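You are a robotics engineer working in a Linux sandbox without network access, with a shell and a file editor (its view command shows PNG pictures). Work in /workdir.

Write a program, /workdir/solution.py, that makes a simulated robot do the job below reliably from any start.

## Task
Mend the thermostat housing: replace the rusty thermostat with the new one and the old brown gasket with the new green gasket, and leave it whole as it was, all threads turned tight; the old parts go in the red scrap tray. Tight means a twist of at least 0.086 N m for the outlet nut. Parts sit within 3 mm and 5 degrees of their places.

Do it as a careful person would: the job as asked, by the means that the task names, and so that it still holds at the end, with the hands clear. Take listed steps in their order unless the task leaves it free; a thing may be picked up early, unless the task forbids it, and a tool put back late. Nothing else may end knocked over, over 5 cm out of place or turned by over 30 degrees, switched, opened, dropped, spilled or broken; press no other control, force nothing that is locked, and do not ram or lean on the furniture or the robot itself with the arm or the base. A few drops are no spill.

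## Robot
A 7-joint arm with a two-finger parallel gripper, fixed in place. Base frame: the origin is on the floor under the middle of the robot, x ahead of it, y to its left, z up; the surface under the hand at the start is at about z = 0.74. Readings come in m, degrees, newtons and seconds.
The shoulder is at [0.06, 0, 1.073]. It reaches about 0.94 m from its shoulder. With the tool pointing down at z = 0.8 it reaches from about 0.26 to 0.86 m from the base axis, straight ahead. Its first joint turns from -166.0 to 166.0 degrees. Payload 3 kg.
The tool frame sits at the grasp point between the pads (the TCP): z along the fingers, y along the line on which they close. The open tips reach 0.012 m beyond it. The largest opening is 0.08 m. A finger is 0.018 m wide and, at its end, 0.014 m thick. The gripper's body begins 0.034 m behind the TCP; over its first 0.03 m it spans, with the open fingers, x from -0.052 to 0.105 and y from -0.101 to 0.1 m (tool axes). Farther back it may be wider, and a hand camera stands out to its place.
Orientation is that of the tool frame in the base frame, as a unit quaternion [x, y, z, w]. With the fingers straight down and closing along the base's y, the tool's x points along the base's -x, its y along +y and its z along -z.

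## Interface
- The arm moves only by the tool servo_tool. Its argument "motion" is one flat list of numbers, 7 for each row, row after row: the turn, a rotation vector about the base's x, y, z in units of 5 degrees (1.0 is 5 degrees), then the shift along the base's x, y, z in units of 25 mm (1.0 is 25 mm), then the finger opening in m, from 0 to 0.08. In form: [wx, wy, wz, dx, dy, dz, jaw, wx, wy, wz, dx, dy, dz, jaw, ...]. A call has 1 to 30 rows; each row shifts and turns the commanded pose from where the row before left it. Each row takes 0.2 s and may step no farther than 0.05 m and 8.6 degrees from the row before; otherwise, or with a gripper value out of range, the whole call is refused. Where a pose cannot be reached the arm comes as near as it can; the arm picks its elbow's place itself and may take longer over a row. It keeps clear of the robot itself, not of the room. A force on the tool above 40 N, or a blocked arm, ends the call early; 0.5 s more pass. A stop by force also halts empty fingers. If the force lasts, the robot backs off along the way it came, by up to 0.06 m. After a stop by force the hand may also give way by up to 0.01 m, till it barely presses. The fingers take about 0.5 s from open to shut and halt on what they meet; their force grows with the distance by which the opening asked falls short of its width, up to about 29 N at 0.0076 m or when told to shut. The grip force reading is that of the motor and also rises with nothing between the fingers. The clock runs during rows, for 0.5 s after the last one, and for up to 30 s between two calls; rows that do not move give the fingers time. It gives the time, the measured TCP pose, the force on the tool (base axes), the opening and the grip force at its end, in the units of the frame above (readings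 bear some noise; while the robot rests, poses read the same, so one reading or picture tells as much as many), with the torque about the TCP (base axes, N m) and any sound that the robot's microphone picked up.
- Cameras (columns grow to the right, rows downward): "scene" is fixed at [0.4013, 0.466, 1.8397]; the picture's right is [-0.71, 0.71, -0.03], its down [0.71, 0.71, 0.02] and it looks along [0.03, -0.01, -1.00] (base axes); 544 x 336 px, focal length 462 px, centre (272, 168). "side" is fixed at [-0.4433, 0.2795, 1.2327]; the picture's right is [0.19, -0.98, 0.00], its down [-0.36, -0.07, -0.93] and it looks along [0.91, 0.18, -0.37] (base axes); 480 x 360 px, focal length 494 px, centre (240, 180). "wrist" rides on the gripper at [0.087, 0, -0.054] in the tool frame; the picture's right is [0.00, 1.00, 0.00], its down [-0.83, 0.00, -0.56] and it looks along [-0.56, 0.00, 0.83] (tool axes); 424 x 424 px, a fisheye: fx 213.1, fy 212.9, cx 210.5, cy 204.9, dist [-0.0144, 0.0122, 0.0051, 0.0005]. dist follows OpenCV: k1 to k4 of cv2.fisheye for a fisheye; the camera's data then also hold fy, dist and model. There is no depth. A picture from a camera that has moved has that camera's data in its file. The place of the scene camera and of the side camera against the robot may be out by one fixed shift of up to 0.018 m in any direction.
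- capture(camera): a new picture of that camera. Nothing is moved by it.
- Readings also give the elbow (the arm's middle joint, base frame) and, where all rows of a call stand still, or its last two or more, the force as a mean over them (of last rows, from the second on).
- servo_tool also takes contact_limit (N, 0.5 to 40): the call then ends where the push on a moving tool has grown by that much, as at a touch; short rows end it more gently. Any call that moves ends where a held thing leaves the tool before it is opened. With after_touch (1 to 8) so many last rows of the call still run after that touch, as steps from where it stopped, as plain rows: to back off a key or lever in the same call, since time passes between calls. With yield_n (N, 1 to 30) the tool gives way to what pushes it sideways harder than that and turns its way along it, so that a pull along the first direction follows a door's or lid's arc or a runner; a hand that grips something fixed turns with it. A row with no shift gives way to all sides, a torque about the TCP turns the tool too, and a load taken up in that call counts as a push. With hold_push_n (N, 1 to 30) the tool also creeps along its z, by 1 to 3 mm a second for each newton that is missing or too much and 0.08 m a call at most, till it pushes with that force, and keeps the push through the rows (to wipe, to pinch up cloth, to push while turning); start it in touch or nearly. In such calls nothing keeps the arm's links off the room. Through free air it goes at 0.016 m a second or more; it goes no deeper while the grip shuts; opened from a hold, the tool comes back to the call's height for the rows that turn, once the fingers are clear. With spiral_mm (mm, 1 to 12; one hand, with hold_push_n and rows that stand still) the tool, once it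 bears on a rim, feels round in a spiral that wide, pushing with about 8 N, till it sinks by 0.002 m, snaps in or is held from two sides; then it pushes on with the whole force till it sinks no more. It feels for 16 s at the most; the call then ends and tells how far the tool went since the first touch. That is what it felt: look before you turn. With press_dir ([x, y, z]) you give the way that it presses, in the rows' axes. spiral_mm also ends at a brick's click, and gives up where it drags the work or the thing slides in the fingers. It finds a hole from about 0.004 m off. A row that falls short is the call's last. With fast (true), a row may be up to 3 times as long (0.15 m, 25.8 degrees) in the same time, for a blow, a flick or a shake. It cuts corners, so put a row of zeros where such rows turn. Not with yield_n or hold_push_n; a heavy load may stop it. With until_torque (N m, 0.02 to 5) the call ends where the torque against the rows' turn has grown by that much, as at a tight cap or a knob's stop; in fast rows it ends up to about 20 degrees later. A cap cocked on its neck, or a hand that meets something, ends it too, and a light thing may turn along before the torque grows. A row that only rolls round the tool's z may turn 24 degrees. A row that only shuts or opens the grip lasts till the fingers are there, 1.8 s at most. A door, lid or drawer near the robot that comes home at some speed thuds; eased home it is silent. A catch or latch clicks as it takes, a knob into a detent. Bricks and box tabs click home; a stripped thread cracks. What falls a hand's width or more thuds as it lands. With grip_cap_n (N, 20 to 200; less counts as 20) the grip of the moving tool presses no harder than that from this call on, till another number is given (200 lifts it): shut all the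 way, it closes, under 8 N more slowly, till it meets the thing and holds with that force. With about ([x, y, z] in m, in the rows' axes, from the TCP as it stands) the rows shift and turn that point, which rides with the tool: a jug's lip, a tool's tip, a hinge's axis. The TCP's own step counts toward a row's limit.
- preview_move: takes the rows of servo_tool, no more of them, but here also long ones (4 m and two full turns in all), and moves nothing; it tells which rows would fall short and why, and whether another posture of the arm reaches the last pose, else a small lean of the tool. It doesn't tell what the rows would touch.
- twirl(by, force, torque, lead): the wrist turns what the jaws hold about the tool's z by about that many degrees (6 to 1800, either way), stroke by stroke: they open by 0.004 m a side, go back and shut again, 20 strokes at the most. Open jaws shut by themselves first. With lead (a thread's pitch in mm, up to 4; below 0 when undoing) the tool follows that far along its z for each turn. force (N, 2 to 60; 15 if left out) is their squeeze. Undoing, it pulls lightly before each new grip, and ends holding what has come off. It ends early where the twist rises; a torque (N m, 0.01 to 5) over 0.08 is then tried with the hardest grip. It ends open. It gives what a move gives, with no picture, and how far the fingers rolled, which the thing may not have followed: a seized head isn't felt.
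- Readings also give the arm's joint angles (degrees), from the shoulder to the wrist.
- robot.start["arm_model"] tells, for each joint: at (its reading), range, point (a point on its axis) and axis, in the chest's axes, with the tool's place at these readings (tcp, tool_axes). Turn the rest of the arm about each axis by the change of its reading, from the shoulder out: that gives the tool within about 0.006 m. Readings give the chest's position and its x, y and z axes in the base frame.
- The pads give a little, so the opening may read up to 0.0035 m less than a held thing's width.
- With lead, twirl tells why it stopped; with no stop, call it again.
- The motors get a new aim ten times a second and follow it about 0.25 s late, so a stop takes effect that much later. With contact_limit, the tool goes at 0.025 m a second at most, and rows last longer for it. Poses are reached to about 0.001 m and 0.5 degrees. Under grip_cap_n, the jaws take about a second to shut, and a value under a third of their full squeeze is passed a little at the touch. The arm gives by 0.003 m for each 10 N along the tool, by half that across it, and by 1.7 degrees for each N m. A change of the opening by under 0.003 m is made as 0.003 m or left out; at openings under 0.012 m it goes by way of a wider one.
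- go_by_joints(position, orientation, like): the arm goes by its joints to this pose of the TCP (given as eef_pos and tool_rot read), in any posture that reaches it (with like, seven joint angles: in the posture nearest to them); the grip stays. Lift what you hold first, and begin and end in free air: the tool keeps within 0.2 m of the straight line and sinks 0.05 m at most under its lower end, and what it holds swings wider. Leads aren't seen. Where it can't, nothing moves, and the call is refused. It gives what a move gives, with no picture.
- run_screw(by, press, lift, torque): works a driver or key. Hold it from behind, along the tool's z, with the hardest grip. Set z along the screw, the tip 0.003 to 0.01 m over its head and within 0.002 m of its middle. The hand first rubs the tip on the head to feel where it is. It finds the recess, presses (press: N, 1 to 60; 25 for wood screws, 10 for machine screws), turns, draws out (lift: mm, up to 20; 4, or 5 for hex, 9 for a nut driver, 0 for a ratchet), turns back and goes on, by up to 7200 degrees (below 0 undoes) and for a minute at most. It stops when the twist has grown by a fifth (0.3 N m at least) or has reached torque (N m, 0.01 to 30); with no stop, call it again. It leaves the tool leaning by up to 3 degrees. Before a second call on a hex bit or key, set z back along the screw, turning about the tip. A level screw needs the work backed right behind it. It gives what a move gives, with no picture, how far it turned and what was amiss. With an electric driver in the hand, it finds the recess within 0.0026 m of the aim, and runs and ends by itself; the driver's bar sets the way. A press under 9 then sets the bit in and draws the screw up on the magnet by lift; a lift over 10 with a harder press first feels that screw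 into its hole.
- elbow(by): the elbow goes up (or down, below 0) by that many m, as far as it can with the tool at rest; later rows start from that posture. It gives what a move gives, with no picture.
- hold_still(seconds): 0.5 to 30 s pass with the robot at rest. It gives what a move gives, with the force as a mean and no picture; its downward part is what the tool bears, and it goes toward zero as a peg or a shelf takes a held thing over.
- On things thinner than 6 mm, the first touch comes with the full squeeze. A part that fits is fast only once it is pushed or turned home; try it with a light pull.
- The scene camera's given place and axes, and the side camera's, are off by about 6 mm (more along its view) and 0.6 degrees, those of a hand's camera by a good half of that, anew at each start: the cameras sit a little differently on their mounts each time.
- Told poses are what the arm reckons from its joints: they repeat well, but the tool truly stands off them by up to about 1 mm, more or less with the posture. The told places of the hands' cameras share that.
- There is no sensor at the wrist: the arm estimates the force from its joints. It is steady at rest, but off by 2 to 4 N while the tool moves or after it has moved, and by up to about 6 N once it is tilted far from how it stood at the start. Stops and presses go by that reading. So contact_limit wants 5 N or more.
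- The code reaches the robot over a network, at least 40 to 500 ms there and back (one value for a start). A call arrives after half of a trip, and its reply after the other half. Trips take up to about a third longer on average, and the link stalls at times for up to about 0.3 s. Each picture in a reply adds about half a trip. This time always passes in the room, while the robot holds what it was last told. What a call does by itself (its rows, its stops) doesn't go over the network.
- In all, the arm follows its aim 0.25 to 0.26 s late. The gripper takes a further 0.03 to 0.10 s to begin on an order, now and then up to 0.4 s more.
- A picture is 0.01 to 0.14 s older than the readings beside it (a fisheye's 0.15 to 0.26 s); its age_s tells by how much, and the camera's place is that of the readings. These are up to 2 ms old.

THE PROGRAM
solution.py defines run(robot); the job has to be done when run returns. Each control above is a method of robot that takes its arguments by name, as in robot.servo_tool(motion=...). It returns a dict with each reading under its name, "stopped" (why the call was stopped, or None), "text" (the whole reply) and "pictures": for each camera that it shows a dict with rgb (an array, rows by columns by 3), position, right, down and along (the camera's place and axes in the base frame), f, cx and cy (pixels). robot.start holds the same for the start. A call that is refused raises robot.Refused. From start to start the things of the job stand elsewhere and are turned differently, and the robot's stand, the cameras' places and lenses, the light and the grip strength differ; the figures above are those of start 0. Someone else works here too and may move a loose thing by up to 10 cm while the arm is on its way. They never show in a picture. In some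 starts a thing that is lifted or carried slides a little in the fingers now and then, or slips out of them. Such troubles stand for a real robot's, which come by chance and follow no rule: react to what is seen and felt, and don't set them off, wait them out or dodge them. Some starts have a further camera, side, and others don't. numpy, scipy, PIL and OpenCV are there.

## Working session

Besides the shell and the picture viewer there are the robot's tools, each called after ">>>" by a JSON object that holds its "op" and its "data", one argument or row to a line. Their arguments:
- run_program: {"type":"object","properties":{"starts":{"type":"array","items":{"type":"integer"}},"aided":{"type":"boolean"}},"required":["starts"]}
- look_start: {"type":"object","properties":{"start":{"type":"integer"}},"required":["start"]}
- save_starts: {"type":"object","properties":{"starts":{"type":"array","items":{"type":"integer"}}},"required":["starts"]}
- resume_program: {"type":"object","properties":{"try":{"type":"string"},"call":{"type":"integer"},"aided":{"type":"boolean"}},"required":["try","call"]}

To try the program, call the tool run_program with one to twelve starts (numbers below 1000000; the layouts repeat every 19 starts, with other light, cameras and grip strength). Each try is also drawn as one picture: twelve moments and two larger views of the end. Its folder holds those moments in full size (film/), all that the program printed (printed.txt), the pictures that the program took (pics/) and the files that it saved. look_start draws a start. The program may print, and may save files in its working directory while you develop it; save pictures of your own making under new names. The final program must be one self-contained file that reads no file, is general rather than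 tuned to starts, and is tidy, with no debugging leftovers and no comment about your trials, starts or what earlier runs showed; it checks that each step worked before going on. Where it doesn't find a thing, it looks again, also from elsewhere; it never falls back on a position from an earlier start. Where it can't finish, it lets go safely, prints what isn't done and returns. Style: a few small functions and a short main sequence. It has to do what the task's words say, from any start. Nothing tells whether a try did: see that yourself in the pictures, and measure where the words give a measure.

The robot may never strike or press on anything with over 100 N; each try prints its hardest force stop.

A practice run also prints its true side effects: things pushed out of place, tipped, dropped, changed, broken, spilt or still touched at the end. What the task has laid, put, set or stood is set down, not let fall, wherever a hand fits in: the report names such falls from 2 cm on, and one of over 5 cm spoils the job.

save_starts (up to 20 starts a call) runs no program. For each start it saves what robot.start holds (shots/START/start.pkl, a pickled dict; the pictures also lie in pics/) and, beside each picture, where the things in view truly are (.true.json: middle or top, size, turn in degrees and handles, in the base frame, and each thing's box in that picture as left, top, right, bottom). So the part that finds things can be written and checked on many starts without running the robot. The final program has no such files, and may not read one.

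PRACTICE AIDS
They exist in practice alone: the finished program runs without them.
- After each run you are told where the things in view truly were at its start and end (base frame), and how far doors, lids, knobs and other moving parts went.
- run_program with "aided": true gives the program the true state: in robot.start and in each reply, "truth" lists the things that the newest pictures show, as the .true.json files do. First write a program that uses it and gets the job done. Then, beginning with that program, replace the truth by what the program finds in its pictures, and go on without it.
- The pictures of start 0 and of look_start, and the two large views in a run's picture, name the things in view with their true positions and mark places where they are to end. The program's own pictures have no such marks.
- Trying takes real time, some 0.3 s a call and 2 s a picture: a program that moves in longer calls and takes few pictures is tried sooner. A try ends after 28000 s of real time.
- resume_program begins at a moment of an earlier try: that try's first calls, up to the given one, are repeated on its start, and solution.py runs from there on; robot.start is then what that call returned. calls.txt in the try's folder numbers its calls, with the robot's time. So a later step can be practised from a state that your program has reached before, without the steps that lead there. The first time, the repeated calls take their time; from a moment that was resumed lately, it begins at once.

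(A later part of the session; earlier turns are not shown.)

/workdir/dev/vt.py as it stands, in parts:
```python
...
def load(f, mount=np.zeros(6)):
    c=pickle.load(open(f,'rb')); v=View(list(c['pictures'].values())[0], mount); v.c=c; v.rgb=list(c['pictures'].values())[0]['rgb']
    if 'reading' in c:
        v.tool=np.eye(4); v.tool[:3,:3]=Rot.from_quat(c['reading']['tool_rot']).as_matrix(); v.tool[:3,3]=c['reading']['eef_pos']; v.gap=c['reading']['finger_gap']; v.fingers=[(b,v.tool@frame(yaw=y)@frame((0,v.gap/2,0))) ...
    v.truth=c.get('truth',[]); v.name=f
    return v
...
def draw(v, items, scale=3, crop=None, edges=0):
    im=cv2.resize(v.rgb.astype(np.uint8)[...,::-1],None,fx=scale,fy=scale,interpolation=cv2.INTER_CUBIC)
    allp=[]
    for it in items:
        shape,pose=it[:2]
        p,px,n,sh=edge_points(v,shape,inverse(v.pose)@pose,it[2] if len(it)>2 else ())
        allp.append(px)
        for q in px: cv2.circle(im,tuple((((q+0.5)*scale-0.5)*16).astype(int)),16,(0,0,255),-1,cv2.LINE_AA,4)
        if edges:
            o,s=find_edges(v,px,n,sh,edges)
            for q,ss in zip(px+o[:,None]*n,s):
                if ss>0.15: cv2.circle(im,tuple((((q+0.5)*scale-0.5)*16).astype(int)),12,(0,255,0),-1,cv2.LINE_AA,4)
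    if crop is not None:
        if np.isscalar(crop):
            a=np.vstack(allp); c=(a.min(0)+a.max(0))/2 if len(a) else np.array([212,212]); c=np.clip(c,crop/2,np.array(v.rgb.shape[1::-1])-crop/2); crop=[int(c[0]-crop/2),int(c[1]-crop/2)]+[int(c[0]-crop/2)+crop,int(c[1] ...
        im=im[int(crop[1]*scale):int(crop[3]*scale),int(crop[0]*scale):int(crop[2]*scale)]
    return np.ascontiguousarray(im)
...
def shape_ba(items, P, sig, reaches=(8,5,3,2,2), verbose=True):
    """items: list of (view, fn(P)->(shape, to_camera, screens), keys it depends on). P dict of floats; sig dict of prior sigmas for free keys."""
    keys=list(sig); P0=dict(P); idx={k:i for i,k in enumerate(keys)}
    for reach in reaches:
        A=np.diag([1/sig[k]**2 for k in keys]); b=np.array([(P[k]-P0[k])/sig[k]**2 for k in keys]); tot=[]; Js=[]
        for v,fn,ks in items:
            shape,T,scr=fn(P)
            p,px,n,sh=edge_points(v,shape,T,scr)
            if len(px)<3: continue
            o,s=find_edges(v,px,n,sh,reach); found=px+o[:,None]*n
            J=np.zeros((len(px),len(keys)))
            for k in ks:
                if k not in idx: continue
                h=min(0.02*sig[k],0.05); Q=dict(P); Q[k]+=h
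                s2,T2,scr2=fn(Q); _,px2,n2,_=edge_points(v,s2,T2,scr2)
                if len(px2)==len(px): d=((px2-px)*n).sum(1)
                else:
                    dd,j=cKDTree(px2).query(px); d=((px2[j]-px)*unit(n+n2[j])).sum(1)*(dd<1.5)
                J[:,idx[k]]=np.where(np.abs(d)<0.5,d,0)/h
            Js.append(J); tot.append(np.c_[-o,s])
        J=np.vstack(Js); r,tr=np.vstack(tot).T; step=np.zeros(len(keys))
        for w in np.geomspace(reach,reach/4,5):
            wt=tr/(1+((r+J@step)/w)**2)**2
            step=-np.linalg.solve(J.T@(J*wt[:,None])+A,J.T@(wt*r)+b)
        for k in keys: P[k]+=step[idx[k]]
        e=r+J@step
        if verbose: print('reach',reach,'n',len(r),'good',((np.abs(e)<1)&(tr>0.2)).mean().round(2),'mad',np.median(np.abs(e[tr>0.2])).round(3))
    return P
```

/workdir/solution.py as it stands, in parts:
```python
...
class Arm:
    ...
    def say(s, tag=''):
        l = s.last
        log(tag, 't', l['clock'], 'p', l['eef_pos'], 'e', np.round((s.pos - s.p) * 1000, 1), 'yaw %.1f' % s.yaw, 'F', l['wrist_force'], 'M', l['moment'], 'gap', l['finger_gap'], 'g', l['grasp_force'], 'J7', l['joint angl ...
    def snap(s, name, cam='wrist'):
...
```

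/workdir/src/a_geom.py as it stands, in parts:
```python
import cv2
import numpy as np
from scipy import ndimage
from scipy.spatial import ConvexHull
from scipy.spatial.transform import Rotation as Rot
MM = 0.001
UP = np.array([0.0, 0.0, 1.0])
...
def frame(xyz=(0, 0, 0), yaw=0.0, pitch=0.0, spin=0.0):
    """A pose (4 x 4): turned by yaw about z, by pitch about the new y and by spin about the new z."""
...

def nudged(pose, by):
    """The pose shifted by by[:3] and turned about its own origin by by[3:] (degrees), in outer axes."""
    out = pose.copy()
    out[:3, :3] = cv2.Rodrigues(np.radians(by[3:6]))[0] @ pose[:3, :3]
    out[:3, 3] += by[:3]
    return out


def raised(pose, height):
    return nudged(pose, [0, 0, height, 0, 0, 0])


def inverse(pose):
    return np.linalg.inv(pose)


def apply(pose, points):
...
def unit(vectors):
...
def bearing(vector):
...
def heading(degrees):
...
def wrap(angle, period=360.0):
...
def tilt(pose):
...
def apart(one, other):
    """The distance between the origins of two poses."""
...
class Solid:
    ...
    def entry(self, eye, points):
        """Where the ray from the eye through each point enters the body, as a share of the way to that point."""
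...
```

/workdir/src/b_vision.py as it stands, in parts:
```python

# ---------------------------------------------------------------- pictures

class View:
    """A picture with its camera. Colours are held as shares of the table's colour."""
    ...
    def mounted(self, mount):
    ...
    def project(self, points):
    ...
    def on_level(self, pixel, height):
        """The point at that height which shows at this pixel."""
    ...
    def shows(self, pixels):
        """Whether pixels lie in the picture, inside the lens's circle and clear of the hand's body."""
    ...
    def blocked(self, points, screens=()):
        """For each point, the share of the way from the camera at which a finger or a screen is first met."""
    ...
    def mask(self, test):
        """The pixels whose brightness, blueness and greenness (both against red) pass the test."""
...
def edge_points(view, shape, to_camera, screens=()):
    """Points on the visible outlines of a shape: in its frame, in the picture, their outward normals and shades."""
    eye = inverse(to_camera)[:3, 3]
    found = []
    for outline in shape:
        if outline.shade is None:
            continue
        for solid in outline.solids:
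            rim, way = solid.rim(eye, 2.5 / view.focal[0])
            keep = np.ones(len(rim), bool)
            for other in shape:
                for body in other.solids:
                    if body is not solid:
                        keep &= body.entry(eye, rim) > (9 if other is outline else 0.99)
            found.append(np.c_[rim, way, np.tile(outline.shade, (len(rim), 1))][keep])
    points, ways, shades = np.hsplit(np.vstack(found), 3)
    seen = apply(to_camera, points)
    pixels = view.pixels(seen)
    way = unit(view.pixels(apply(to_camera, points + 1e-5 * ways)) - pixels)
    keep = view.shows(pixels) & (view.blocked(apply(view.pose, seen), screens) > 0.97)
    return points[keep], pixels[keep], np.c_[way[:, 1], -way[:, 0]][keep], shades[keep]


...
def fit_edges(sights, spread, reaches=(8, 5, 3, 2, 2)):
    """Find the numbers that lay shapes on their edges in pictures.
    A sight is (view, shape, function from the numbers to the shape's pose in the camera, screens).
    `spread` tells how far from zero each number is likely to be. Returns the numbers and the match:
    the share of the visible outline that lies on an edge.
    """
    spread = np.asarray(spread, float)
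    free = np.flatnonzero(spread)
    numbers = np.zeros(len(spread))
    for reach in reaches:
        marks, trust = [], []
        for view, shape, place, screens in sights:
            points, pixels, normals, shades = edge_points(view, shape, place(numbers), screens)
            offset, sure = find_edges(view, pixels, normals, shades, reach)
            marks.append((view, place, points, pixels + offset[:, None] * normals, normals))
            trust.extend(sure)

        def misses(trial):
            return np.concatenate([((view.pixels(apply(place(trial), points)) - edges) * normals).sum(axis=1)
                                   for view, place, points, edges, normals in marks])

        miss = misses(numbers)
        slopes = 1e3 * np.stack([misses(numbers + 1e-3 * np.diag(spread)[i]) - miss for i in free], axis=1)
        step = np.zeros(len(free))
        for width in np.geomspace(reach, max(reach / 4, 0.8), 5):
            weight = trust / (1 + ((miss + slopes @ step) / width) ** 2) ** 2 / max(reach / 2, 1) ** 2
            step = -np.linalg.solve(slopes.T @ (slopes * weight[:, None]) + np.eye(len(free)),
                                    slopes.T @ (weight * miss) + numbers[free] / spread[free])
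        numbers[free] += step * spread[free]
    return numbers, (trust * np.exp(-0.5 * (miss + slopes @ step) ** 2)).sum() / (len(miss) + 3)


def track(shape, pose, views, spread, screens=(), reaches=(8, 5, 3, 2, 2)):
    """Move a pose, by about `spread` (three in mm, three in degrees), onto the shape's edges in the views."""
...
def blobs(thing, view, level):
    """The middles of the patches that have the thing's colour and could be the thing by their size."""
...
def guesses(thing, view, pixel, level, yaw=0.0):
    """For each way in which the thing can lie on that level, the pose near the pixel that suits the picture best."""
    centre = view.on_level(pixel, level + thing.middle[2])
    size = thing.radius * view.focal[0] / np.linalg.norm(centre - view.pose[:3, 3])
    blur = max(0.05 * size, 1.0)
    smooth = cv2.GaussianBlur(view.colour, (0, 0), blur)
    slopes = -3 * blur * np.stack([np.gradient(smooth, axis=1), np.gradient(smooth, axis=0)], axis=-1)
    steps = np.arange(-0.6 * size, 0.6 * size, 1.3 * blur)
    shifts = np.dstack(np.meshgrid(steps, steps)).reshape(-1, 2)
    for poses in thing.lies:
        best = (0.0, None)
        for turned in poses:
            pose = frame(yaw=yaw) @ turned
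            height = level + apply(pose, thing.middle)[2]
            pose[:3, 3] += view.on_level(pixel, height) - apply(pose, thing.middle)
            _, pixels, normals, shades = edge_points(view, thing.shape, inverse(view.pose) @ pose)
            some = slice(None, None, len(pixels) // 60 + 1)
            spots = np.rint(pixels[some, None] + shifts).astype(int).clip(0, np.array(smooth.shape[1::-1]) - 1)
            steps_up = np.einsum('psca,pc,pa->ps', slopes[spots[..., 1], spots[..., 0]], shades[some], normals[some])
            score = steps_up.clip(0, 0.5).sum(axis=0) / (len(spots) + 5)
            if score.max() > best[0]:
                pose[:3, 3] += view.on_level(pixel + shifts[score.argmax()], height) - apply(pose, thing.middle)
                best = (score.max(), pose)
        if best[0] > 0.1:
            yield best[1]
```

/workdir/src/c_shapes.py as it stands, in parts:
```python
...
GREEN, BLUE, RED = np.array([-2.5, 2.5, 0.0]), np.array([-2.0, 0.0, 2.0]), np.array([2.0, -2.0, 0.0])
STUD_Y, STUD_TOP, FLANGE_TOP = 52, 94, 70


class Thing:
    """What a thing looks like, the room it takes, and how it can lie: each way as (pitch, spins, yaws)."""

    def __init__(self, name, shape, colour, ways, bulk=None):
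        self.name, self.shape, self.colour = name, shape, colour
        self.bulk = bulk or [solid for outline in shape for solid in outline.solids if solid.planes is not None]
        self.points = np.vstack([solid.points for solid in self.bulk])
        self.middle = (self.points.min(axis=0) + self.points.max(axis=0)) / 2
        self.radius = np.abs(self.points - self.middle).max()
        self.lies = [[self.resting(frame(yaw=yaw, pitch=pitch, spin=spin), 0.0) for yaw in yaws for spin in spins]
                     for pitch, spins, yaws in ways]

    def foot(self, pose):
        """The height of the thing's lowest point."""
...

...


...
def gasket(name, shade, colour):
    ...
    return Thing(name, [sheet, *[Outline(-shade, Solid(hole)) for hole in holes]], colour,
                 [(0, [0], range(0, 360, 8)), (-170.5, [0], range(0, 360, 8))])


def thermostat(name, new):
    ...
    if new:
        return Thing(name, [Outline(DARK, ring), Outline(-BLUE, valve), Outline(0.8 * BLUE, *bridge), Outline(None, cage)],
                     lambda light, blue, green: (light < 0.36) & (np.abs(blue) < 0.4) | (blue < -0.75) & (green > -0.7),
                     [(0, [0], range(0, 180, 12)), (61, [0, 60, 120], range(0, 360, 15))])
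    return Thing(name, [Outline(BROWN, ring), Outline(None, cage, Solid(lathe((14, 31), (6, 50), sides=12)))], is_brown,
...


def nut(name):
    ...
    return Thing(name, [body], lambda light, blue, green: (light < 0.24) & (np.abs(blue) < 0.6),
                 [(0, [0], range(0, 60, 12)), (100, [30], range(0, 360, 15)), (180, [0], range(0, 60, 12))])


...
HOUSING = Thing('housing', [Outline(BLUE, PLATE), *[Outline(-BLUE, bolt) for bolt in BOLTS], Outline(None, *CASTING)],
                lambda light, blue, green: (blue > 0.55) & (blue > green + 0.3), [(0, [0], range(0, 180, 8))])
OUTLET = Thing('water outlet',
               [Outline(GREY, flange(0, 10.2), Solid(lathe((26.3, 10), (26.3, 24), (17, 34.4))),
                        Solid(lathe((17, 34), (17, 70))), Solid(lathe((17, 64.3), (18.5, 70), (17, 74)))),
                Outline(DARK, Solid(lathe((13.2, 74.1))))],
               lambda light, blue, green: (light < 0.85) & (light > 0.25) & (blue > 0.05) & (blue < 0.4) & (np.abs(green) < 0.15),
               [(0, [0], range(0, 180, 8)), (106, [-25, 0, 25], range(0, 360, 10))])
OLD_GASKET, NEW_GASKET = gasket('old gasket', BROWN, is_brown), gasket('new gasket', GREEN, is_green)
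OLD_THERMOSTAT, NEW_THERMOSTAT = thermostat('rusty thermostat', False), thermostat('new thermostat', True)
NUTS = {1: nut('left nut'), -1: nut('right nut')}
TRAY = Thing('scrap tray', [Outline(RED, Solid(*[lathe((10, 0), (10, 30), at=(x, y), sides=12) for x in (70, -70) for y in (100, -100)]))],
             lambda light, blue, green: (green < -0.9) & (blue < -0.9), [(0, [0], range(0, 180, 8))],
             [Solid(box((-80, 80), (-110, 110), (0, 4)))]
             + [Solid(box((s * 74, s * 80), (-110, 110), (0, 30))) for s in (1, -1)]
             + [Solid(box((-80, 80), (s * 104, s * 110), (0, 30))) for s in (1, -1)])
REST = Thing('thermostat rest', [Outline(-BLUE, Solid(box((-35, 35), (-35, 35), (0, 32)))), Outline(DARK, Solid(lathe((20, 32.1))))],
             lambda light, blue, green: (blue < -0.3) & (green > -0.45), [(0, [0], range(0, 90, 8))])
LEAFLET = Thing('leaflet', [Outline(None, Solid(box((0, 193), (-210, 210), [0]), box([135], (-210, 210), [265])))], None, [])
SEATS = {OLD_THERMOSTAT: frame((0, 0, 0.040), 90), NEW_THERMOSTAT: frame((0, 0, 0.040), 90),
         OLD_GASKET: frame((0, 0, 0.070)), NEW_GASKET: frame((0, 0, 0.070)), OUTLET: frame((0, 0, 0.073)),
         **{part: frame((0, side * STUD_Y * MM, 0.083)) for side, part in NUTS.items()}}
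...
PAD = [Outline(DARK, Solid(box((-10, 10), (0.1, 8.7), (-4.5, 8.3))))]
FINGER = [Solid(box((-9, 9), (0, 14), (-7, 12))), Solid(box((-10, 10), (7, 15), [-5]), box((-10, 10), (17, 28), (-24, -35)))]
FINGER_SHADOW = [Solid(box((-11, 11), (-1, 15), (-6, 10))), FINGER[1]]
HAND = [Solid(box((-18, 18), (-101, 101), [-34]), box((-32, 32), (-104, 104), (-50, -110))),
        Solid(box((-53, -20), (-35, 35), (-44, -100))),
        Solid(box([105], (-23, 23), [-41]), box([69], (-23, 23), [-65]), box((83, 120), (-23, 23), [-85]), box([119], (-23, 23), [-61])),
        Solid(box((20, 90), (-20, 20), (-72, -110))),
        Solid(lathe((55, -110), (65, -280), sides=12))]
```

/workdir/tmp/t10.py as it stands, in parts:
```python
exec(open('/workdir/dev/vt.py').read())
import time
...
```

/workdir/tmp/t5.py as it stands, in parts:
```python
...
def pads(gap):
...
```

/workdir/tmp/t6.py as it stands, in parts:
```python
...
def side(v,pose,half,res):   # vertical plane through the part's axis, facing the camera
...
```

```bash
cd /workdir; python - <<'E'
s=open('src/b_vision.py').read()
s=s.replace('''    """Points on the visible outlines of a shape: in its frame, in the picture, their outward normals and shades."""''','''    """Points on a shape's outlines: in its frame, in the picture, their outward normals, shades, and which show."""''')
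s=s.replace('''    keep = view.shows(pixels) & (view.blocked(apply(view.pose, seen), screens) > 0.97)
    return points[keep], pixels[keep], np.c_[way[:, 1], -way[:, 0]][keep], shades[keep]''','''    shown = view.shows(pixels) & (view.blocked(apply(view.pose, seen), screens) > 0.97)
    return points[shown], pixels[shown], np.c_[way[:, 1], -way[:, 0]][shown], shades[shown], len(shown)''').replace("normals, shades, and which show.","normals and shades.\n\n    Only those that show are given; the last value counts the hidden ones too.\n    ")
s=s.replace('''        marks, trust = [], []
''','''        marks, trust, whole = [], [], 0
''').replace("points, pixels, normals, shades = edge_points(view, shape, place(numbers), screens)","points, pixels, normals, shades, count = edge_points(view, shape, place(numbers), screens)").replace('''            trust.extend(sure)
''','''            trust.extend(sure)
            whole += count
''').replace(".sum() / (len(miss) + 3)",".sum() / max(len(miss) + 3, 0.6 * whole)").replace("_, pixels, normals, shades = edge_points(view, thing.shape","_, pixels, normals, shades, _ = edge_points(view, thing.shape")
open('src/b_vision.py','w').write(s)
s=open('dev/vt.py').read()
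s=s.replace("p,px,n,sh=edge_points","p,px,n,sh,_=edge_points").replace("_,px2,n2,_=edge_points","_,px2,n2,_,_=edge_points")
open('dev/vt.py','w').write(s)
s=open('src/c_shapes.py').read()
s=s.replace("lambda light, blue, green: (light < 0.36) & (np.abs(blue) < 0.4) | (blue < -0.75) & (green > -0.7),","lambda light, blue, green: ((light < 0.45) | (blue < -0.3) | (blue > 0.05)) & (blue < 0.4) & (np.abs(green) < 0.45),")
open('src/c_shapes.py','w').write(s)
E
cat > src/d_arm.py <<'E'


# ---------------------------------------------------------------- the arm

class Mishap(Exception):
    """A step went wrong in a way that another try may mend."""


class Stuck(Exception):
    """The job cannot be finished."""


def hand_at(xyz, yaw, pitch=0.0):
    """The tool's pose with the fingers down. At yaw 0 they close along y; pitch lifts the camera's side."""
    return frame(xyz, yaw, 180 + pitch)


def fingers(hand, gap, solids):
    return [(solid, hand @ frame(yaw=yaw) @ frame((0, gap / 2, 0))) for yaw in (0, 180) for solid in solids]


class Arm:
    """Moves the tool to poses, and keeps track of the commanded pose and of the grip."""

    def __init__(self, robot):
        self.robot, self.read = robot, robot.start
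        self.shoulder = np.add(robot.start['chest position'], robot.start['arm_model']['point'][1])
        self.aim, self.jaw, self.held_width = self.pose, 0.08, 0.0

    @property
    def pose(self):
        pose = frame(self.read['eef_pos'])
        pose[:3, :3] = Rot.from_quat(self.read['tool_rot']).as_matrix()
        return pose

    @property
    def gap(self):
        return self.read['finger_gap']

    def twist(self, hand):
        """The hand's yaw against the line from the shoulder, counted the way the last joint turns."""
        return wrap(bearing(hand[:3, 1]) - 90 - bearing(hand[:3, 3] - self.shoulder) - 30) + 30

    def reaches(self, hand):
        """Whether the arm can take this pose with some stretch and some turn of the wrist to spare."""
        wrist = hand[:3, 3] - 0.207 * hand[:3, 2] - self.shoulder
        along = wrist @ hand[:3, 2]
        stretch = np.hypot(np.sqrt(wrist @ wrist - along ** 2) - 0.088, along)
        return 0.25 < stretch < 0.703 and np.hypot(*hand[:2, 3]) > 0.3 and -112 < self.twist(hand) < 192

    def between(self, start, goal, step, turn):
        """Poses from start to goal, which they include, at most a step and a turn apart."""
        yaws = [self.twist(hand) + bearing(hand[:3, 3] - self.shoulder) for hand in (start, goal)]
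        first, last = [Rot.from_matrix((frame(yaw=-yaw) @ hand)[:3, :3]) for yaw, hand in zip(yaws, (start, goal))]
        lean = (last * first.inv()).as_rotvec(degrees=True)
        count = max(apart(start, goal) / step, np.linalg.norm(lean + (yaws[1] - yaws[0]) * UP) / turn, 0.5)
        poses = []
        for share in np.linspace(0, 1, int(np.ceil(count)) + 1):
            pose = frame(start[:3, 3] + share * (goal - start)[:3, 3], yaws[0] + share * (yaws[1] - yaws[0]))
            pose[:3, :3] = pose[:3, :3] @ (Rot.from_rotvec(share * lean, degrees=True) * first).as_matrix()
            poses.append(pose)
        return poses

    def row(self, start, goal, share=1.0):
        turn = Rot.from_matrix(goal[:3, :3] @ start[:3, :3].T).as_rotvec(degrees=True)
        return [*(share * turn / 5), *(share * (goal - start)[:3, 3] / 0.025), self.jaw]

    def rows(self, goal=None, jaw=None, step=0.03, turn=7.5):
        """The rows that lead on from the commanded pose to the goal."""
        self.jaw = self.jaw if jaw is None else jaw
        poses = self.between(self.aim, self.aim if goal is None else goal, step, turn)
        self.aim = poses[-1]
        return [self.row(start, end) for start, end in zip(poses, poses[1:])]

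    def run(self, rows, **options):
        """Run rows. Returns whether they ended at a touch; any other stop, or a lost part, is a mishap."""
        for first in range(0, len(rows), 30):
            motion = [float(number) for row in rows[first:first + 30] for number in row]
            self.read = self.robot.servo_tool(motion=motion, **options)
            if self.read['stopped']:
                self.aim = self.pose
                break
        self.check_grip()
        if self.read['stopped'] and 'contact_limit' not in options:
            raise Mishap(self.read['stopped'])
        return bool(self.read['stopped'])

    def check_grip(self):
        if self.gap < self.held_width / 2:
            self.held_width = 0.0
            raise Mishap('the part slipped out of the fingers')

    def move(self, goal=None, jaw=None, **pace):
        self.run(self.rows(goal, jaw, **pace))

    def touch(self, goal, step=0.0015):
        """Go slowly toward the goal. Returns whether something was met on the way."""
        return self.run(self.rows(goal, step=step), contact_limit=6)

    def correction(self):
        """A row that takes up most of the gap between the measured and the wanted pose."""
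        if apart(self.pose, self.aim) > 0.015:
            self.aim = self.pose
            raise Mishap('the arm fell short of its goal')
        return [self.row(self.pose, self.aim, 0.8)]

    def settle(self):
        """Bring the free hand exactly to the wanted pose."""
        for _ in range(4):
            error = np.array(self.row(self.pose, self.aim))
            if np.abs(error[:3]).max() * 5 < 0.25 and np.abs(error[3:6]).max() * 0.025 < 0.3 * MM:
                break
            self.run(self.correction())

    def release(self, opening):
        self.held_width = 0.0
        self.move(jaw=opening)

    def picture(self):
        """A picture from the hand, taken once the arm has come to rest."""
        self.read = self.robot.hold_still(seconds=0.5)
        self.check_grip()
        return self.robot.capture(camera='wrist')['pictures']['wrist']
E
cat > src/e_bench.py <<'E'


# ---------------------------------------------------------------- the bench

def surface_points(solid, spacing=0.012):
    """Points along the lines between a body's corners."""
    points = [solid.points]
    for start, end in itertools.combinations(solid.points, 2):
        points.append(np.linspace(start, end, int(np.linalg.norm(end - start) / spacing) + 2))
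    points = np.vstack(points)
    points = points[solid.distance(points) > -0.5 * MM]
    return points[np.unique(np.round(points / (spacing / 2)), axis=0, return_index=True)[1]]


SKIN = {solid: surface_points(solid, 0.03 if solid is HAND[-1] else 0.012) for solid in HAND + FINGER}


def distance(bodies, others):
    """The least distance between two sets of placed solids, up to 0.03 m."""
    least = 0.03
    for (one, here), (other, there) in itertools.product(bodies, others):
        if np.linalg.norm(apply(here, one.middle) - apply(there, other.middle)) < one.radius + other.radius + least:
            across = inverse(there) @ here
            least = min(least, other.distance(apply(across, SKIN.get(one, one.points))).min(),
                        one.distance(apply(inverse(across), other.points)).min())
    return least


def placed(thing, pose):
    return [(solid, pose) for solid in thing.bulk]


class Bench:
    """What is known of the bench: where each thing was last seen, what the hand holds, and how its camera sits."""

    GRID = 0.005

    def __init__(self, robot):
        self.arm = Arm(robot)
        self.mount = np.zeros(6)
        self.table = 0.74
        self.places = {}
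        self.load = None
        self.corner, self.bare = None, None

    @property
    def housing(self):
        return self.places[HOUSING]

    def seat(self, part):
        return self.housing @ SEATS[part]

    def bodies(self, *but):
        return [body for thing, pose in self.places.items() if thing not in but for body in placed(thing, pose)]

    def room(self, hand, gap, *but):
        """How much room the hand has in that pose. The fingers need less than its body, so theirs counts fivefold."""
        others = self.bodies(*but)
        rooms = []
        for bodies, weight in (([(solid, hand) for solid in HAND], 1), (fingers(hand, gap, FINGER), 5)):
            lowest = min(apply(pose, solid.points)[:, 2].min() for solid, pose in bodies)
            rooms.append(weight * min(distance(bodies, others), lowest - self.table))
        return min(rooms)

    def passes(self, hand):
        """Whether the hand and its load can move through that pose well clear of everything."""
        part, grip = self.load or (None, None)
        gap = self.arm.held_width or self.arm.jaw
        bodies = [(solid, hand) for solid in HAND] + fingers(hand, gap, FINGER) + (placed(part, hand @ grip) if part else [])
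        lowest = min(apply(pose, solid.points)[:, 2].min() for solid, pose in bodies)
        return min(distance(bodies, self.bodies(part)), lowest - self.table) > 0.018

    def travel(self, goal):
        """Go to the goal through the air: a load no higher than it need be, the empty hand over all loose things."""
        arm = self.arm
        path = arm.between(arm.aim, goal, 0.02, 7.5)
        low = min(arm.aim[2, 3], goal[2, 3])
        if not self.load and np.linalg.norm((goal - arm.aim)[:2, 3]) > 0.03:
            low = max(low, self.table + 0.11)
        heights = np.array([next((z for z in np.arange(low, self.table + 0.3, 0.005)
                                  if self.passes(raised(pose, z - pose[2, 3]))), self.table + 0.3) for pose in path])
        heights = ndimage.maximum_filter1d(heights, 3)
        heights[0], heights[-1] = max(heights[0], arm.aim[2, 3]), max(heights[-1], goal[2, 3])
        heights = np.minimum(np.maximum.accumulate(heights), np.maximum.accumulate(heights[::-1])[::-1])
        for i in [*range(1, len(path)), *range(len(path) - 1, 0, -1)]:
            heights[i - 1:i + 1] = np.maximum(heights[i - 1:i + 1], heights[i - 1:i + 1].max() - 0.02)
        stops = [raised(pose, z - pose[2, 3]) for pose, z in zip(path, heights)] + [goal]
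        arm.run([row for stop in stops for row in arm.rows(stop, turn=8.4)])

    def look(self, hand=None):
        if hand is not None:
            self.travel(hand)
        picture = self.arm.picture()
        view = View(picture, self.mount, fingers(self.arm.pose, self.arm.gap, FINGER_SHADOW))
        view.pads = fingers(self.arm.pose, self.arm.gap, [PAD])
        return view

    def overview(self, point, yaw):
        """A picture from high over a point, or from as near to it as the arm comes."""
        hand = hand_at([*point[:2], self.table + 0.3], yaw)
        out = unit((hand[:3, 3] - self.arm.shoulder) * [1, 1, 0])
        for back in np.r_[np.arange(0, 0.4, 0.02), -np.arange(0, 0.2, 0.02)]:
            if self.arm.reaches(nudged(hand, [*(-back * out), 0, 0, 0])):
                return self.look(nudged(hand, [*(-back * out), 0, 0, 0]))
        return self.look()

    def overviews(self, count):
        """Pictures from high over the bench: first of its middle and both ends, then of its front and from behind."""
        for x, y, turn in [(-0.07, 0, 0), (-0.05, 0.22, 0), (-0.05, -0.25, 0), (0, -0.15, 120), (0, 0.1, 150),
                           (-0.2, -0.15, 0), (-0.2, 0.2, 0), (0, 0.1, -70)][:count]:
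            yield self.overview(apply(self.housing, (x, y, 0)), bearing(self.housing[:3, 0]) + turn)

    def cells(self, points):
        """The indices of points in the map of the bare table."""
        index = np.rint((np.asarray(points)[..., :2] - self.corner) / self.GRID).astype(int)
        return tuple(np.moveaxis(index.clip(0, len(self.bare) - 1), -1, 0))

    def map_table(self, views):
        """Note where any of the views shows bare table."""
        self.corner = self.housing[:2, 3] - 0.7
        steps = np.arange(0, 1.4, self.GRID)
        points = np.array([(*(self.corner + step), self.table) for step in itertools.product(steps, steps)])
        bare = np.zeros(len(points), bool)
        for view in views:
            pixels = view.project(points)
            shown = view.shows(pixels)
            bare[shown] |= view.mask(is_table)[tuple(np.rint(pixels[shown]).astype(int).T[::-1])]
        patches = ndimage.label(ndimage.binary_opening(bare.reshape(len(steps), -1), iterations=2))[0]
        self.bare = patches == np.bincount(patches[patches > 0]).argmax()

    def find_leaflet(self):
        """The leaflet's foot is a long straight edge behind the housing, with bare table before it and beside it."""
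        span = np.linspace(-0.2, 0.2, 21)
        before = [(-0.008, y, 0) for y in span] + [(x, y, 0) for x in (0.01, 0.02, 0.03) for y in (-0.22, 0.22)]
        behind = [(x, y, 0) for x in (0.008, 0.04) for y in span]
        shifts = apply(self.housing, [(x, y, 0) for x in np.arange(0.07, 0.4, 0.005) for y in np.arange(-0.4, 0.4, 0.01)])
        best = 0.6
        for yaw in bearing(self.housing[:3, 0]) + np.arange(-44, 45, 2):
            clear, covered = [self.bare[self.cells(shifts[:, None] + apply(frame(yaw=yaw), points))].mean(axis=1)
                              for points in (before, behind)]
            score = clear - covered - 0.3 * np.linalg.norm(shifts - self.housing[:3, 3], axis=1) + 0.1
            if score.max() > best:
                best, self.places[LEAFLET] = score.max(), frame(shifts[score.argmax()], yaw)

    def free_spots(self, part, near, space):
        """Points on the bare table with about that much space round them, each with a cost, the best first."""
        spots = apply(self.housing, [(x, y, 0) for x in np.arange(-0.3, 0.16, 0.02) for y in np.arange(-0.44, 0.45, 0.02)])
        spaces = self.GRID * ndimage.distance_transform_edt(self.bare)[self.cells(spots)]
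        for thing, pose in self.places.items():
            if thing is not part and thing is not LEAFLET:
                rim = apply(pose, thing.points)[:, :2]
                keep_off = 0.03 if thing in (NEW_GASKET, NEW_THERMOSTAT) else 0.0
                spaces = np.minimum(spaces, cKDTree(rim).query(spots[:, :2])[0] - keep_off)
        costs = np.linalg.norm(spots - near, axis=1) + 5 * (space - spaces).clip(0)
        costs += 5 * (np.abs(np.linalg.norm(spots[:, :2], axis=1) - 0.57) - 0.17).clip(0)
        return [(costs[i], spots[i]) for i in costs.argsort()[:12] if spaces[i] > part.radius + 0.01]

    def sightings(self, thing, views, last=None, within=9.0):
        """The poses in which the views may show the thing, as (match, pose), the best first."""
        screens = self.bodies(thing)
        starts = [] if last is None else [last]
        yaw = 0.0 if last is None else bearing(last[:3, 0])
        for view in views:
            for pixel in blobs(thing, view, self.table):
                for level in self.levels(view, pixel, screens):
                    point = view.on_level(pixel, level)
                    if np.linalg.norm(point[:2]) < 1.1 and (last is None or np.linalg.norm(point - last[:3, 3]) < within):
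                        starts += guesses(thing, view, pixel, level, yaw)
        found = []
        for start in starts:
            free = len(views) > 1
            lean = 8 if free and tilt(start) > 5 else 3 if free else 1
            pose, match = track(thing.shape, start, views, (8, 8, 5 if free else 1, lean, lean, 8), screens, (7, 4, 2, 2))
            middle = apply(pose, thing.middle)
            if not any(other is not thing and other.radius == thing.radius
                       and np.linalg.norm(apply(there, other.middle) - middle) < thing.radius
                       for other, there in self.places.items()):
                found.append((match + 0.03 * (start is last), pose))
        return sorted(found, key=lambda entry: -entry[0])

    def levels(self, view, pixel, screens):
        """The heights on which something seen at this pixel may rest: the table, or what stands in the way."""
        point = view.on_level(pixel, self.table)[None]
        if LEAFLET in self.places and view.blocked(point, placed(LEAFLET, self.places[LEAFLET]))[0] < 0.93:
            return []
        if view.blocked(point)[0] < 1:
            return []
        rise = (view.pose[2, 3] - self.table) * max(1 - view.blocked(point, screens)[0], 0)
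        return [self.table, self.table + rise] if rise > 0.006 else [self.table + rise]

    def viewpoints(self, thing, pose):
        """Two poses of the hand from which its camera sees the thing from near by and from different sides."""
        middle, top = apply(pose, thing.middle), apply(pose, thing.points)[:, 2].max()
        out = middle - self.arm.shoulder
        options = []
        for turn in range(-90, 181, 30):
            for lift, back in itertools.product((0.03, 0.05, 0.08, 0.12, 0.16), (0, 0.04, 0.08, 0.14)):
                hand = hand_at([*(middle[:2] - back * unit(out[:2])), top + lift], bearing(out) + turn)
                if self.arm.reaches(hand) and self.passes(hand):
                    eye = apply(hand, (0.087, 0, -0.054))
                    hidden = any(body.entry(apply(inverse(at), eye), apply(inverse(at), [[*middle[:2], top]]))[0] < 0.9
                                 for body, at in self.bodies(thing))
                    cost = lift + back * (2 if abs(turn) > 60 else 0.5) + 0.2 * hidden
                    options.append((cost + 2e-4 * abs(turn - self.arm.twist(self.arm.aim)), turn, hand))
                    break
        if not options:
            return []
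        first = min(options, key=lambda option: option[0])
        second = min(options, key=lambda option: option[0] + 2e-3 * max(90 - abs(option[1] - first[1]), 0))
        return [first[2], second[2]]

    def inspect(self, thing, pose):
        """Look at the thing closely from two sides and follow it if it has moved. None if it is not about there."""
        for _ in range(3):
            views = [self.look(hand) for hand in self.viewpoints(thing, pose)]
            if not views:
                return None
            match, seen = (self.sightings(thing, views, pose, 0.06) + [(0, None)])[0]
            if match > thing.sure and apart(seen, pose) < 0.04:
                return self.squared(thing, seen, pose)
            match, seen = (self.sightings(thing, views[-1:], pose, 0.2) + [(0, None)])[0]
            if match < thing.sure - 0.1:
                return None
            pose = seen
        return None

    def squared(self, thing, pose, last):
        """Set a thing that stands on the table exactly level, and of its look-alike turns take that nearest the last."""
        if tilt(pose) > LEANS:
            return pose
        yaw = bearing(pose[:3, 0])
        like = bearing(last[:3, 0]) + wrap(yaw - bearing(last[:3, 0]), thing.period)
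        if abs(pose[2, 3] - self.table) < 0.003 and tilt(pose) * thing.radius < 0.2:
            middle = apply(pose, thing.middle)
            pose = frame((0, 0, self.table), like)
            pose[:2, 3] = middle[:2] - apply(pose, thing.middle)[:2]
            return pose
        return pose @ frame(yaw=like - yaw)

    def find(self, thing):
        """The thing's pose, looked for first where it was last and then all over the bench."""
        last = self.places.get(thing)
        self.arm.move(jaw=0.08 if self.room(self.arm.aim, 0.08) > 0.02 else None)
        pose = None if last is None else self.inspect(thing, last)
        self.places.pop(thing, None)
        if pose is None:
            for view in self.overviews(8):
                for match, guess in self.sightings(thing, [view])[:3]:
                    if pose is None and match > thing.sure - 0.15:
                        self.places[thing] = guess
                        pose = self.inspect(thing, guess)
                        del self.places[thing]
                if pose is not None:
                    break
            else:
                raise Stuck(f'the {thing.name} was not found')
        self.places[thing] = pose
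        return pose


def find_housing(bench):
    """Find the blue plate in the first pictures, or else by a sweep, and confirm it from above."""
    arm = bench.arm
    hints = [hint for picture in arm.robot.start['pictures'].values() for hint in bench.sightings(HOUSING, [View(picture)])]
    points = [pose[:3, 3] for match, pose in sorted(hints, key=lambda hint: -hint[0])[:2] if match > 0.35]
    for point in points + [0.65 * heading(yaw) for yaw in (0, 45, 90, -45, -90)]:
        out = bearing(point - arm.shoulder)
        for match, pose in bench.sightings(HOUSING, [bench.overview(point - 0.07 * heading(out), out)])[:1]:
            if match > 0.45:
                out = bearing(pose[:3, 3] - arm.shoulder)
                return frame([*pose[:2, 3], bench.table], out + wrap(bearing(pose[:3, 0]) - out, 180))
    raise Stuck('the housing was not found')


def calibrate(bench, views):
    """Find the housing's pose and the camera's true place on the hand together, from the plate, nuts, neck and pads."""
    start = bench.housing
    marks = [(HOUSING.shape, np.eye(4), HOUSING), (OUTLET.shape[1:], SEATS[OUTLET], OUTLET),
             *[(part.shape, SEATS[part], part) for part in NUTS.values()]]
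    sights = []
    for i, view in enumerate(views):
        def camera(numbers, view=view):
            return inverse(view.mounted(numbers[6:12]))

        def housing(numbers, i=i):
            return nudged(start, numbers[:6] + np.r_[numbers[12 + 3 * i:15 + 3 * i], 0, 0, 0])

        sights += [(view, shape, lambda x, at=at, camera=camera, housing=housing: camera(x) @ housing(x) @ at, bench.bodies(thing))
                   for shape, at, thing in marks]
        sights += [(view, pad, lambda x, at=at, camera=camera: camera(x) @ at, ()) for pad, at in view.pads]
        view.fingers, view.kept = [], view.fingers
    spread = [0.01, 0.01, 0.003, 0, 0, 3] + [0.0035] * 3 + [0.35] * 3 + [0.2 * MM] * 3 * len(views)
    numbers, match = fit_edges(sights, spread, (14, 9, 5, 3, 2, 2))
    if match < 0.5:
        raise Stuck('the housing does not look as it should')
    bench.mount = numbers[6:12]
    for view in views:
        view.pose, view.fingers = view.mounted(bench.mount), view.kept
    return nudged(start, numbers[:6])


def survey(bench):
    """Find the housing exactly, the other things roughly, and where the table is bare."""
    def note(housing):
        bench.places[HOUSING], bench.table = housing, housing[2, 3]
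        bench.places.update({part: bench.seat(part) for part in (OLD_THERMOSTAT, OLD_GASKET, OUTLET, *NUTS.values())})

    note(find_housing(bench))
    bench.arm.move(jaw=0.03)
    wide = list(bench.overviews(3))
    bench.map_table(wide)
    bench.find_leaflet()
    close = [bench.look(bench.housing @ hand_at((0, y, 0.19), yaw, pitch))
             for y, yaw, pitch in ((0.03, -75, -10), (0, 0, 0), (-0.03, 90, -15), (0, 165, 0))]
    note(calibrate(bench, close + wide))
    bench.map_table(wide + close)
    bench.find_leaflet()
    for thing in (TRAY, REST, NEW_GASKET, NEW_THERMOSTAT):
        for match, pose in bench.sightings(thing, wide)[:1]:
            if match > thing.sure - 0.15:
                bench.places[thing] = bench.squared(thing, pose, pose)
    for thing in (TRAY, NEW_GASKET, NEW_THERMOSTAT):
        if thing not in bench.places:
            bench.find(thing)
E
python - <<'E'
s=open('/workdir/src/a_geom.py').read()
s=s.replace("import cv2\n","import itertools\n\nimport cv2\n").replace("import ConvexHull","import ConvexHull, cKDTree")
s=s.replace("    return np.linalg.inv(pose)\n","""    out = np.eye(4)
    out[:3, :3], out[:3, 3] = pose[:3, :3].T, -pose[:3, 3] @ pose[:3, :3]
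    return out
""")
s=s.replace("    return nudged(pose, [0, 0, height, 0, 0, 0])\n","""    out = pose.copy()
    out[2, 3] += height
    return out
""")
open('/workdir/src/a_geom.py','w').write(s)
s=open('/workdir/src/c_shapes.py').read()
s=s.replace("STUD_Y, STUD_TOP, FLANGE_TOP = 52, 94, 70\n","STUD_Y, STUD_TOP, FLANGE_TOP = 52, 94, 70\nLEANS = 20  # degrees of tilt up to which a thing counts as standing\n")
s=s.replace('''    """What a thing looks like, the room it takes, and how it can lie: each way as (pitch, spins, yaws)."""

    def __init__(self, name, shape, colour, ways, bulk=None):
        self.name, self.shape, self.colour = name, shape, colour
''','''    """What a thing looks like, the room it takes, and the ways it can lie, each as (pitch, spins, yaws).

    It looks the same when turned by `period`, and counts as found where its outline matches better than `sure`.
    """

    def __init__(self, name, shape, colour, ways, bulk=None, period=180, sure=0.55):
        self.name, self.shape, self.colour, self.period, self.sure = name, shape, colour, period, sure
''')
s=s.replace("(-170.5, [0], range(0, 360, 8))])","(-170.5, [0], range(0, 360, 8))], period=360, sure=0.45)")
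s=s.replace("(61, [0, 60, 120], range(0, 360, 15))])","(61, [0, 60, 120], range(0, 360, 15))], sure=0.5)")
s=s.replace("(180, [0], range(0, 60, 12))])","(180, [0], range(0, 60, 12))], period=60)")
open('/workdir/src/c_shapes.py','w').write(s)
E
cat > dev/hook.py <<'E'


# ======== development hooks (not part of the final program)
import pickle as _pk, time as _t, traceback as _tb
_LOG = open('log.txt', 'w'); _S = dict(n=0, calls=0, depth=0, clock=0, truth=None, bench=None)
def _log(*a): print('%4d %6.1f' % (_S['calls'], _S['clock']), ' ' * _S['depth'], *a, file=_LOG, flush=True)
def _f(x):
    if isinstance(x, np.ndarray) and x.shape == (4, 4):
        t = tilt(x)
        return '<%.1f %.1f %.1f y%.1f t%.1f>' % (*(x[:3, 3] * 1000), bearing(x[:3, 0]), t)
    if isinstance(x, Thing): return x.name.replace(' ', '_')
    if isinstance(x, View): return 'v%d' % getattr(x, 'n', -1)
    if isinstance(x, (float, np.floating)): return '%.4g' % x
    if isinstance(x, (list, tuple)): return '[' + ' '.join(_f(y) for y in x[:4]) + (' ..%d' % len(x) if len(x) > 4 else '') + ']'
    if isinstance(x, np.ndarray): return _f(list(x.ravel()))
    if isinstance(x, (str, int, bool, type(None), np.bool_)): return str(x)
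    return ''
def _trace(owner, name, enter=True):
    fn = getattr(owner, name) if owner else globals()[name]
    def wrapped(*a, **k):
        args = ' '.join(_f(x) for x in a)
        if enter: _log('>', name, args)
        _S['depth'] += 1; t = _t.process_time()
        try: r = fn(*a, **k)
        except Exception as e:
            _S['depth'] -= 1; _log('!', name, type(e).__name__, e); raise
        _S['depth'] -= 1
        if r is not None or not enter: _log('=', name, '' if enter else args, '->', _f(r), '(%.1fs)' % (_t.process_time() - t))
        return r
    if owner: setattr(owner, name, wrapped)
    else: globals()[name] = wrapped
_look = Bench.look
def _look2(self, hand=None):
    v = _look(self, hand); v.n = _S['n']; _S['n'] += 1; _S['bench'] = self
    _pk.dump(dict(pictures={'wrist': _S['pic']}, reading={k: x for k, x in self.arm.read.items() if k != 'pictures'}, truth=_S['truth'] or [], mount=self.mount, table=self.table, call=_S['calls'], jaw=self.arm.jaw, width=self.arm.held_width,
                  places={t.name: p for t, p in self.places.items()}, load=self.load and (self.load[0].name, self.load[1])), open('v%d.pkl' % v.n, 'wb'))
    _log('look', 'v%d' % v.n, _f(self.arm.pose), 'gap', self.arm.gap)
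    return v
Bench.look = _look2
class _Robot:
    def __init__(s, r): s.r = r; s.start = r.start; s.Refused = r.Refused
    def __getattr__(s, name):
        def call(**k):
            r = getattr(s.r, name)(**k); _S['calls'] += 1; _S['clock'] = r.get('clock', _S['clock']); _S['truth'] = r.get('truth')
            if name == 'capture': _S['pic'] = list(r['pictures'].values())[0]
            odd = [l for l in r['text'].split('\n') if any(w in l for w in ('sound', 'short', 'reach', 'hear', 'limit'))]
            if r['stopped'] or odd: _log('  stop:', (r['stopped'] or '')[:70], r.get('eef_pos'), 'F', r.get('wrist_force'), 'gap', r.get('finger_gap'), *[l[:150] for l in odd if l not in (r['stopped'] or '')])
            elif 'wrist_force' in r and np.abs(r['wrist_force']).max() > 14: _log('  force:', r['eef_pos'], r['wrist_force'])
            return r
        return call
for _n in ('sightings',): _trace(Bench, _n, False)
for _n in ('find', 'inspect'): _trace(Bench, _n)
for _n in ('find_housing', 'calibrate', 'survey', 'bring', 'pick', 'put', 'unscrew', 'start_thread', 'run_down', 'shed_gasket', 'recover'):
    if _n in globals(): _trace(None, _n)
for _n in ('choose', 'in_hand', 'refine', 'stroke', 'comes_off'):
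    if _n in globals(): _trace(None, _n, False)
_run = run
def run(robot):
    try: _run(_Robot(robot))
    except Exception: _log(_tb.format_exc()); print('CRASH', _tb.format_exc()[-300:])
    b = _S['bench']
    if b: _pk.dump(dict(bare=b.bare, corner=b.corner, mount=b.mount, places={t.name: p for t, p in b.places.items()}), open('bench.pkl', 'wb'))
    _log('end')
E
cat > dev/s1.py <<'E'
def run(robot):
    bench = Bench(robot)
    survey(bench)
    _log({t.name: _f(p) for t, p in bench.places.items()}, bench.mount)
    bench.find(NEW_THERMOSTAT); bench.find(NEW_GASKET)
E
cat > dev/build.sh <<'E'
#!/bin/bash
# usage: build.sh [main file]   (with hooks)
cd /workdir; cat src/[a-z]_*.py $1 dev/hook.py > solution.py; python -m py_compile solution.py && wc -l solution.py
E
chmod +x dev/build.sh; dev/build.sh dev/s1.py
cat > tmp/t11.py <<'E'
import pickle,time,json,glob
exec(''.join(open(f).read() for f in sorted(glob.glob('/workdir/src/[a-e]_*.py'))))
class R: pass
for s in range(19):
    r=R(); r.start=pickle.load(open(f'shots/{s}/start.pkl','rb')); b=Bench(r); t=time.time()
    o={k:[(round(float(m),2),(p[:2,3]*1000).astype(int).tolist()) for m,p in b.sightings(HOUSING,[View(pic)])[:2]] for k,pic in r.start['pictures'].items()}
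    print(s,r.start['eef_pos'],o,round(time.time()-t,1))
t=time.time(); b.places[HOUSING]=frame((0.6,0,0.74)); b.places[OUTLET]=b.seat(OUTLET); b.places[TRAY]=frame((0.6,0.29,0.74))
for i in range(20): b.passes(hand_at((0.6,0,0.92),0))
print((time.time()-t)/20,{len(v) for v in SKIN.values()})
E
python tmp/t11.py
```

```text
969 solution.py
0 [0.3268, 0.3577, 1.1085] {'scene': [(0.61, [469, 468]), (0.61, [469, 468])], 'wrist': [(0.76, [482, 482])], 'side': [(0.28, [437, 592]), (0.22, [420, 513])]} 1.1
1 [0.3565, -0.3146, 1.0929] {'scene': [(0.69, [640, -58])], 'wrist': [(0.68, [637, -54])], 'side': [(0.4, [633, 22]), (0.3, [787, 197])]} 0.7
2 [0.1798, 0.4472, 1.0682] {'scene': [(0.29, [501, 609])], 'wrist': [(0.67, [478, 618])], 'side': [(0.33, [435, 733]), (0.21, [489, 627])]} 0.8
3 [0.1298, 0.3863, 1.1133] {'scene': [(0.71, [584, 504])], 'wrist': [(0.2, [586, 520])], 'side': [(0.55, [583, 518]), (0.27, [305, 93])]} 0.5
4 [0.0867, 0.471, 1.0818] {'scene': [(0.85, [444, 524])], 'wrist': [(0.46, [448, 549])], 'side': [(0.67, [443, 517]), (0.16, [282, 58])]} 0.9
5 [0.2719, 0.4012, 1.1429] {'scene': [(0.82, [406, 569])], 'wrist': [(0.75, [410, 544])], 'side': [(0.69, [410, 545]), (0.14, [503, 547])]} 1.1
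6 [0.493, 0.164, 1.1537] {'scene': [(0.85, [467, 508])], 'wrist': [(0.81, [442, 510])], 'side': [(0.35, [392, 569]), (0.31, [770, 672])]} 1.0
7 [0.4448, 0.1101, 1.1669] {'scene': [(0.69, [591, 18]), (0.41, [853, -144])], 'wrist': [(0.71, [577, -1])], 'side': [(0.69, [585, 4])]} 0.8
8 [0.4155, -0.224, 1.1172] {'scene': [(0.6, [581, 6])], 'wrist': [(0.75, [579, -2])], 'side': [(0.33, [569, 67]), (0.32, [764, 229])]} 1.0
9 [0.4255, 0.2299, 1.1393] {'scene': [(0.49, [527, 478])], 'wrist': [(0.75, [510, 441])], 'side': [(0.39, [546, 406]), (0.38, [859, 410])]} 0.7
10 [0.1863, 0.427, 1.1602] {'scene': [(0.76, [441, 516])], 'wrist': [(0.61, [438, 517])], 'side': [(0.61, [430, 513]), (0.21, [626, 478])]} 0.9
11 [0.5468, 0.0404, 1.0943] {'scene': [(0.61, [420, 524])], 'wrist': [(0.35, [486, 476]), (0.33, [721, 600])], 'side': [(0.61, [442, 497])]} 0.9
12 [0.3447, 0.3843, 1.1696] {'scene': [(0.62, [622, 148]), (0.44, [763, -551])], 'wrist': [(0.61, [624, 145])], 'side': [(0.75, [633, 148]), (0.14, [188, -22])]} 1.0
13 [0.398, 0.1008, 1.1342] {'scene': [(0.66, [439, 510])], 'wrist': [(0.74, [446, 525])], 'side': [(0.53, [816, 552]), (0.23, [691, 677])]} 0.8
14 [0.0639, 0.4225, 1.1153] {'scene': [(0.43, [485, 602])], 'wrist': [(0.13, [473, 581])], 'side': [(0.64, [476, 558]), (0.09, [295, 54])]} 0.6
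15 [0.4246, 0.2349, 1.0942] {'scene': [(0.32, [308, 63]), (0.21, [451, 503])], 'wrist': [(0.8, [446, 514])], 'side': [(0.63, [460, 492]), (0.21, [610, 691])]} 1.3
16 [0.4206, 0.0899, 1.0838] {'scene': [(0.35, [439, 534])], 'wrist': [(0.74, [446, 522])], 'side': [(0.66, [450, 494])]} 0.7
17 [-0.0439, 0.3943, 1.1386] {'scene': [(0.33, [441, 583]), (0.23, [37, 400])], 'wrist': [(0.43, [411, 664])], 'side': [(0.44, [383, 654])]} 0.8
18 [0.383, 0.2815, 1.1605] {'scene': [(0.66, [635, -44])], 'wrist': [(0.69, [635, -58])], 'side': [(0.42, [634, 27]), (0.26, [789, 203])]} 0.7
0.0022109031677246095 {32, 357, 44, 112, 209, 116, 118}
```

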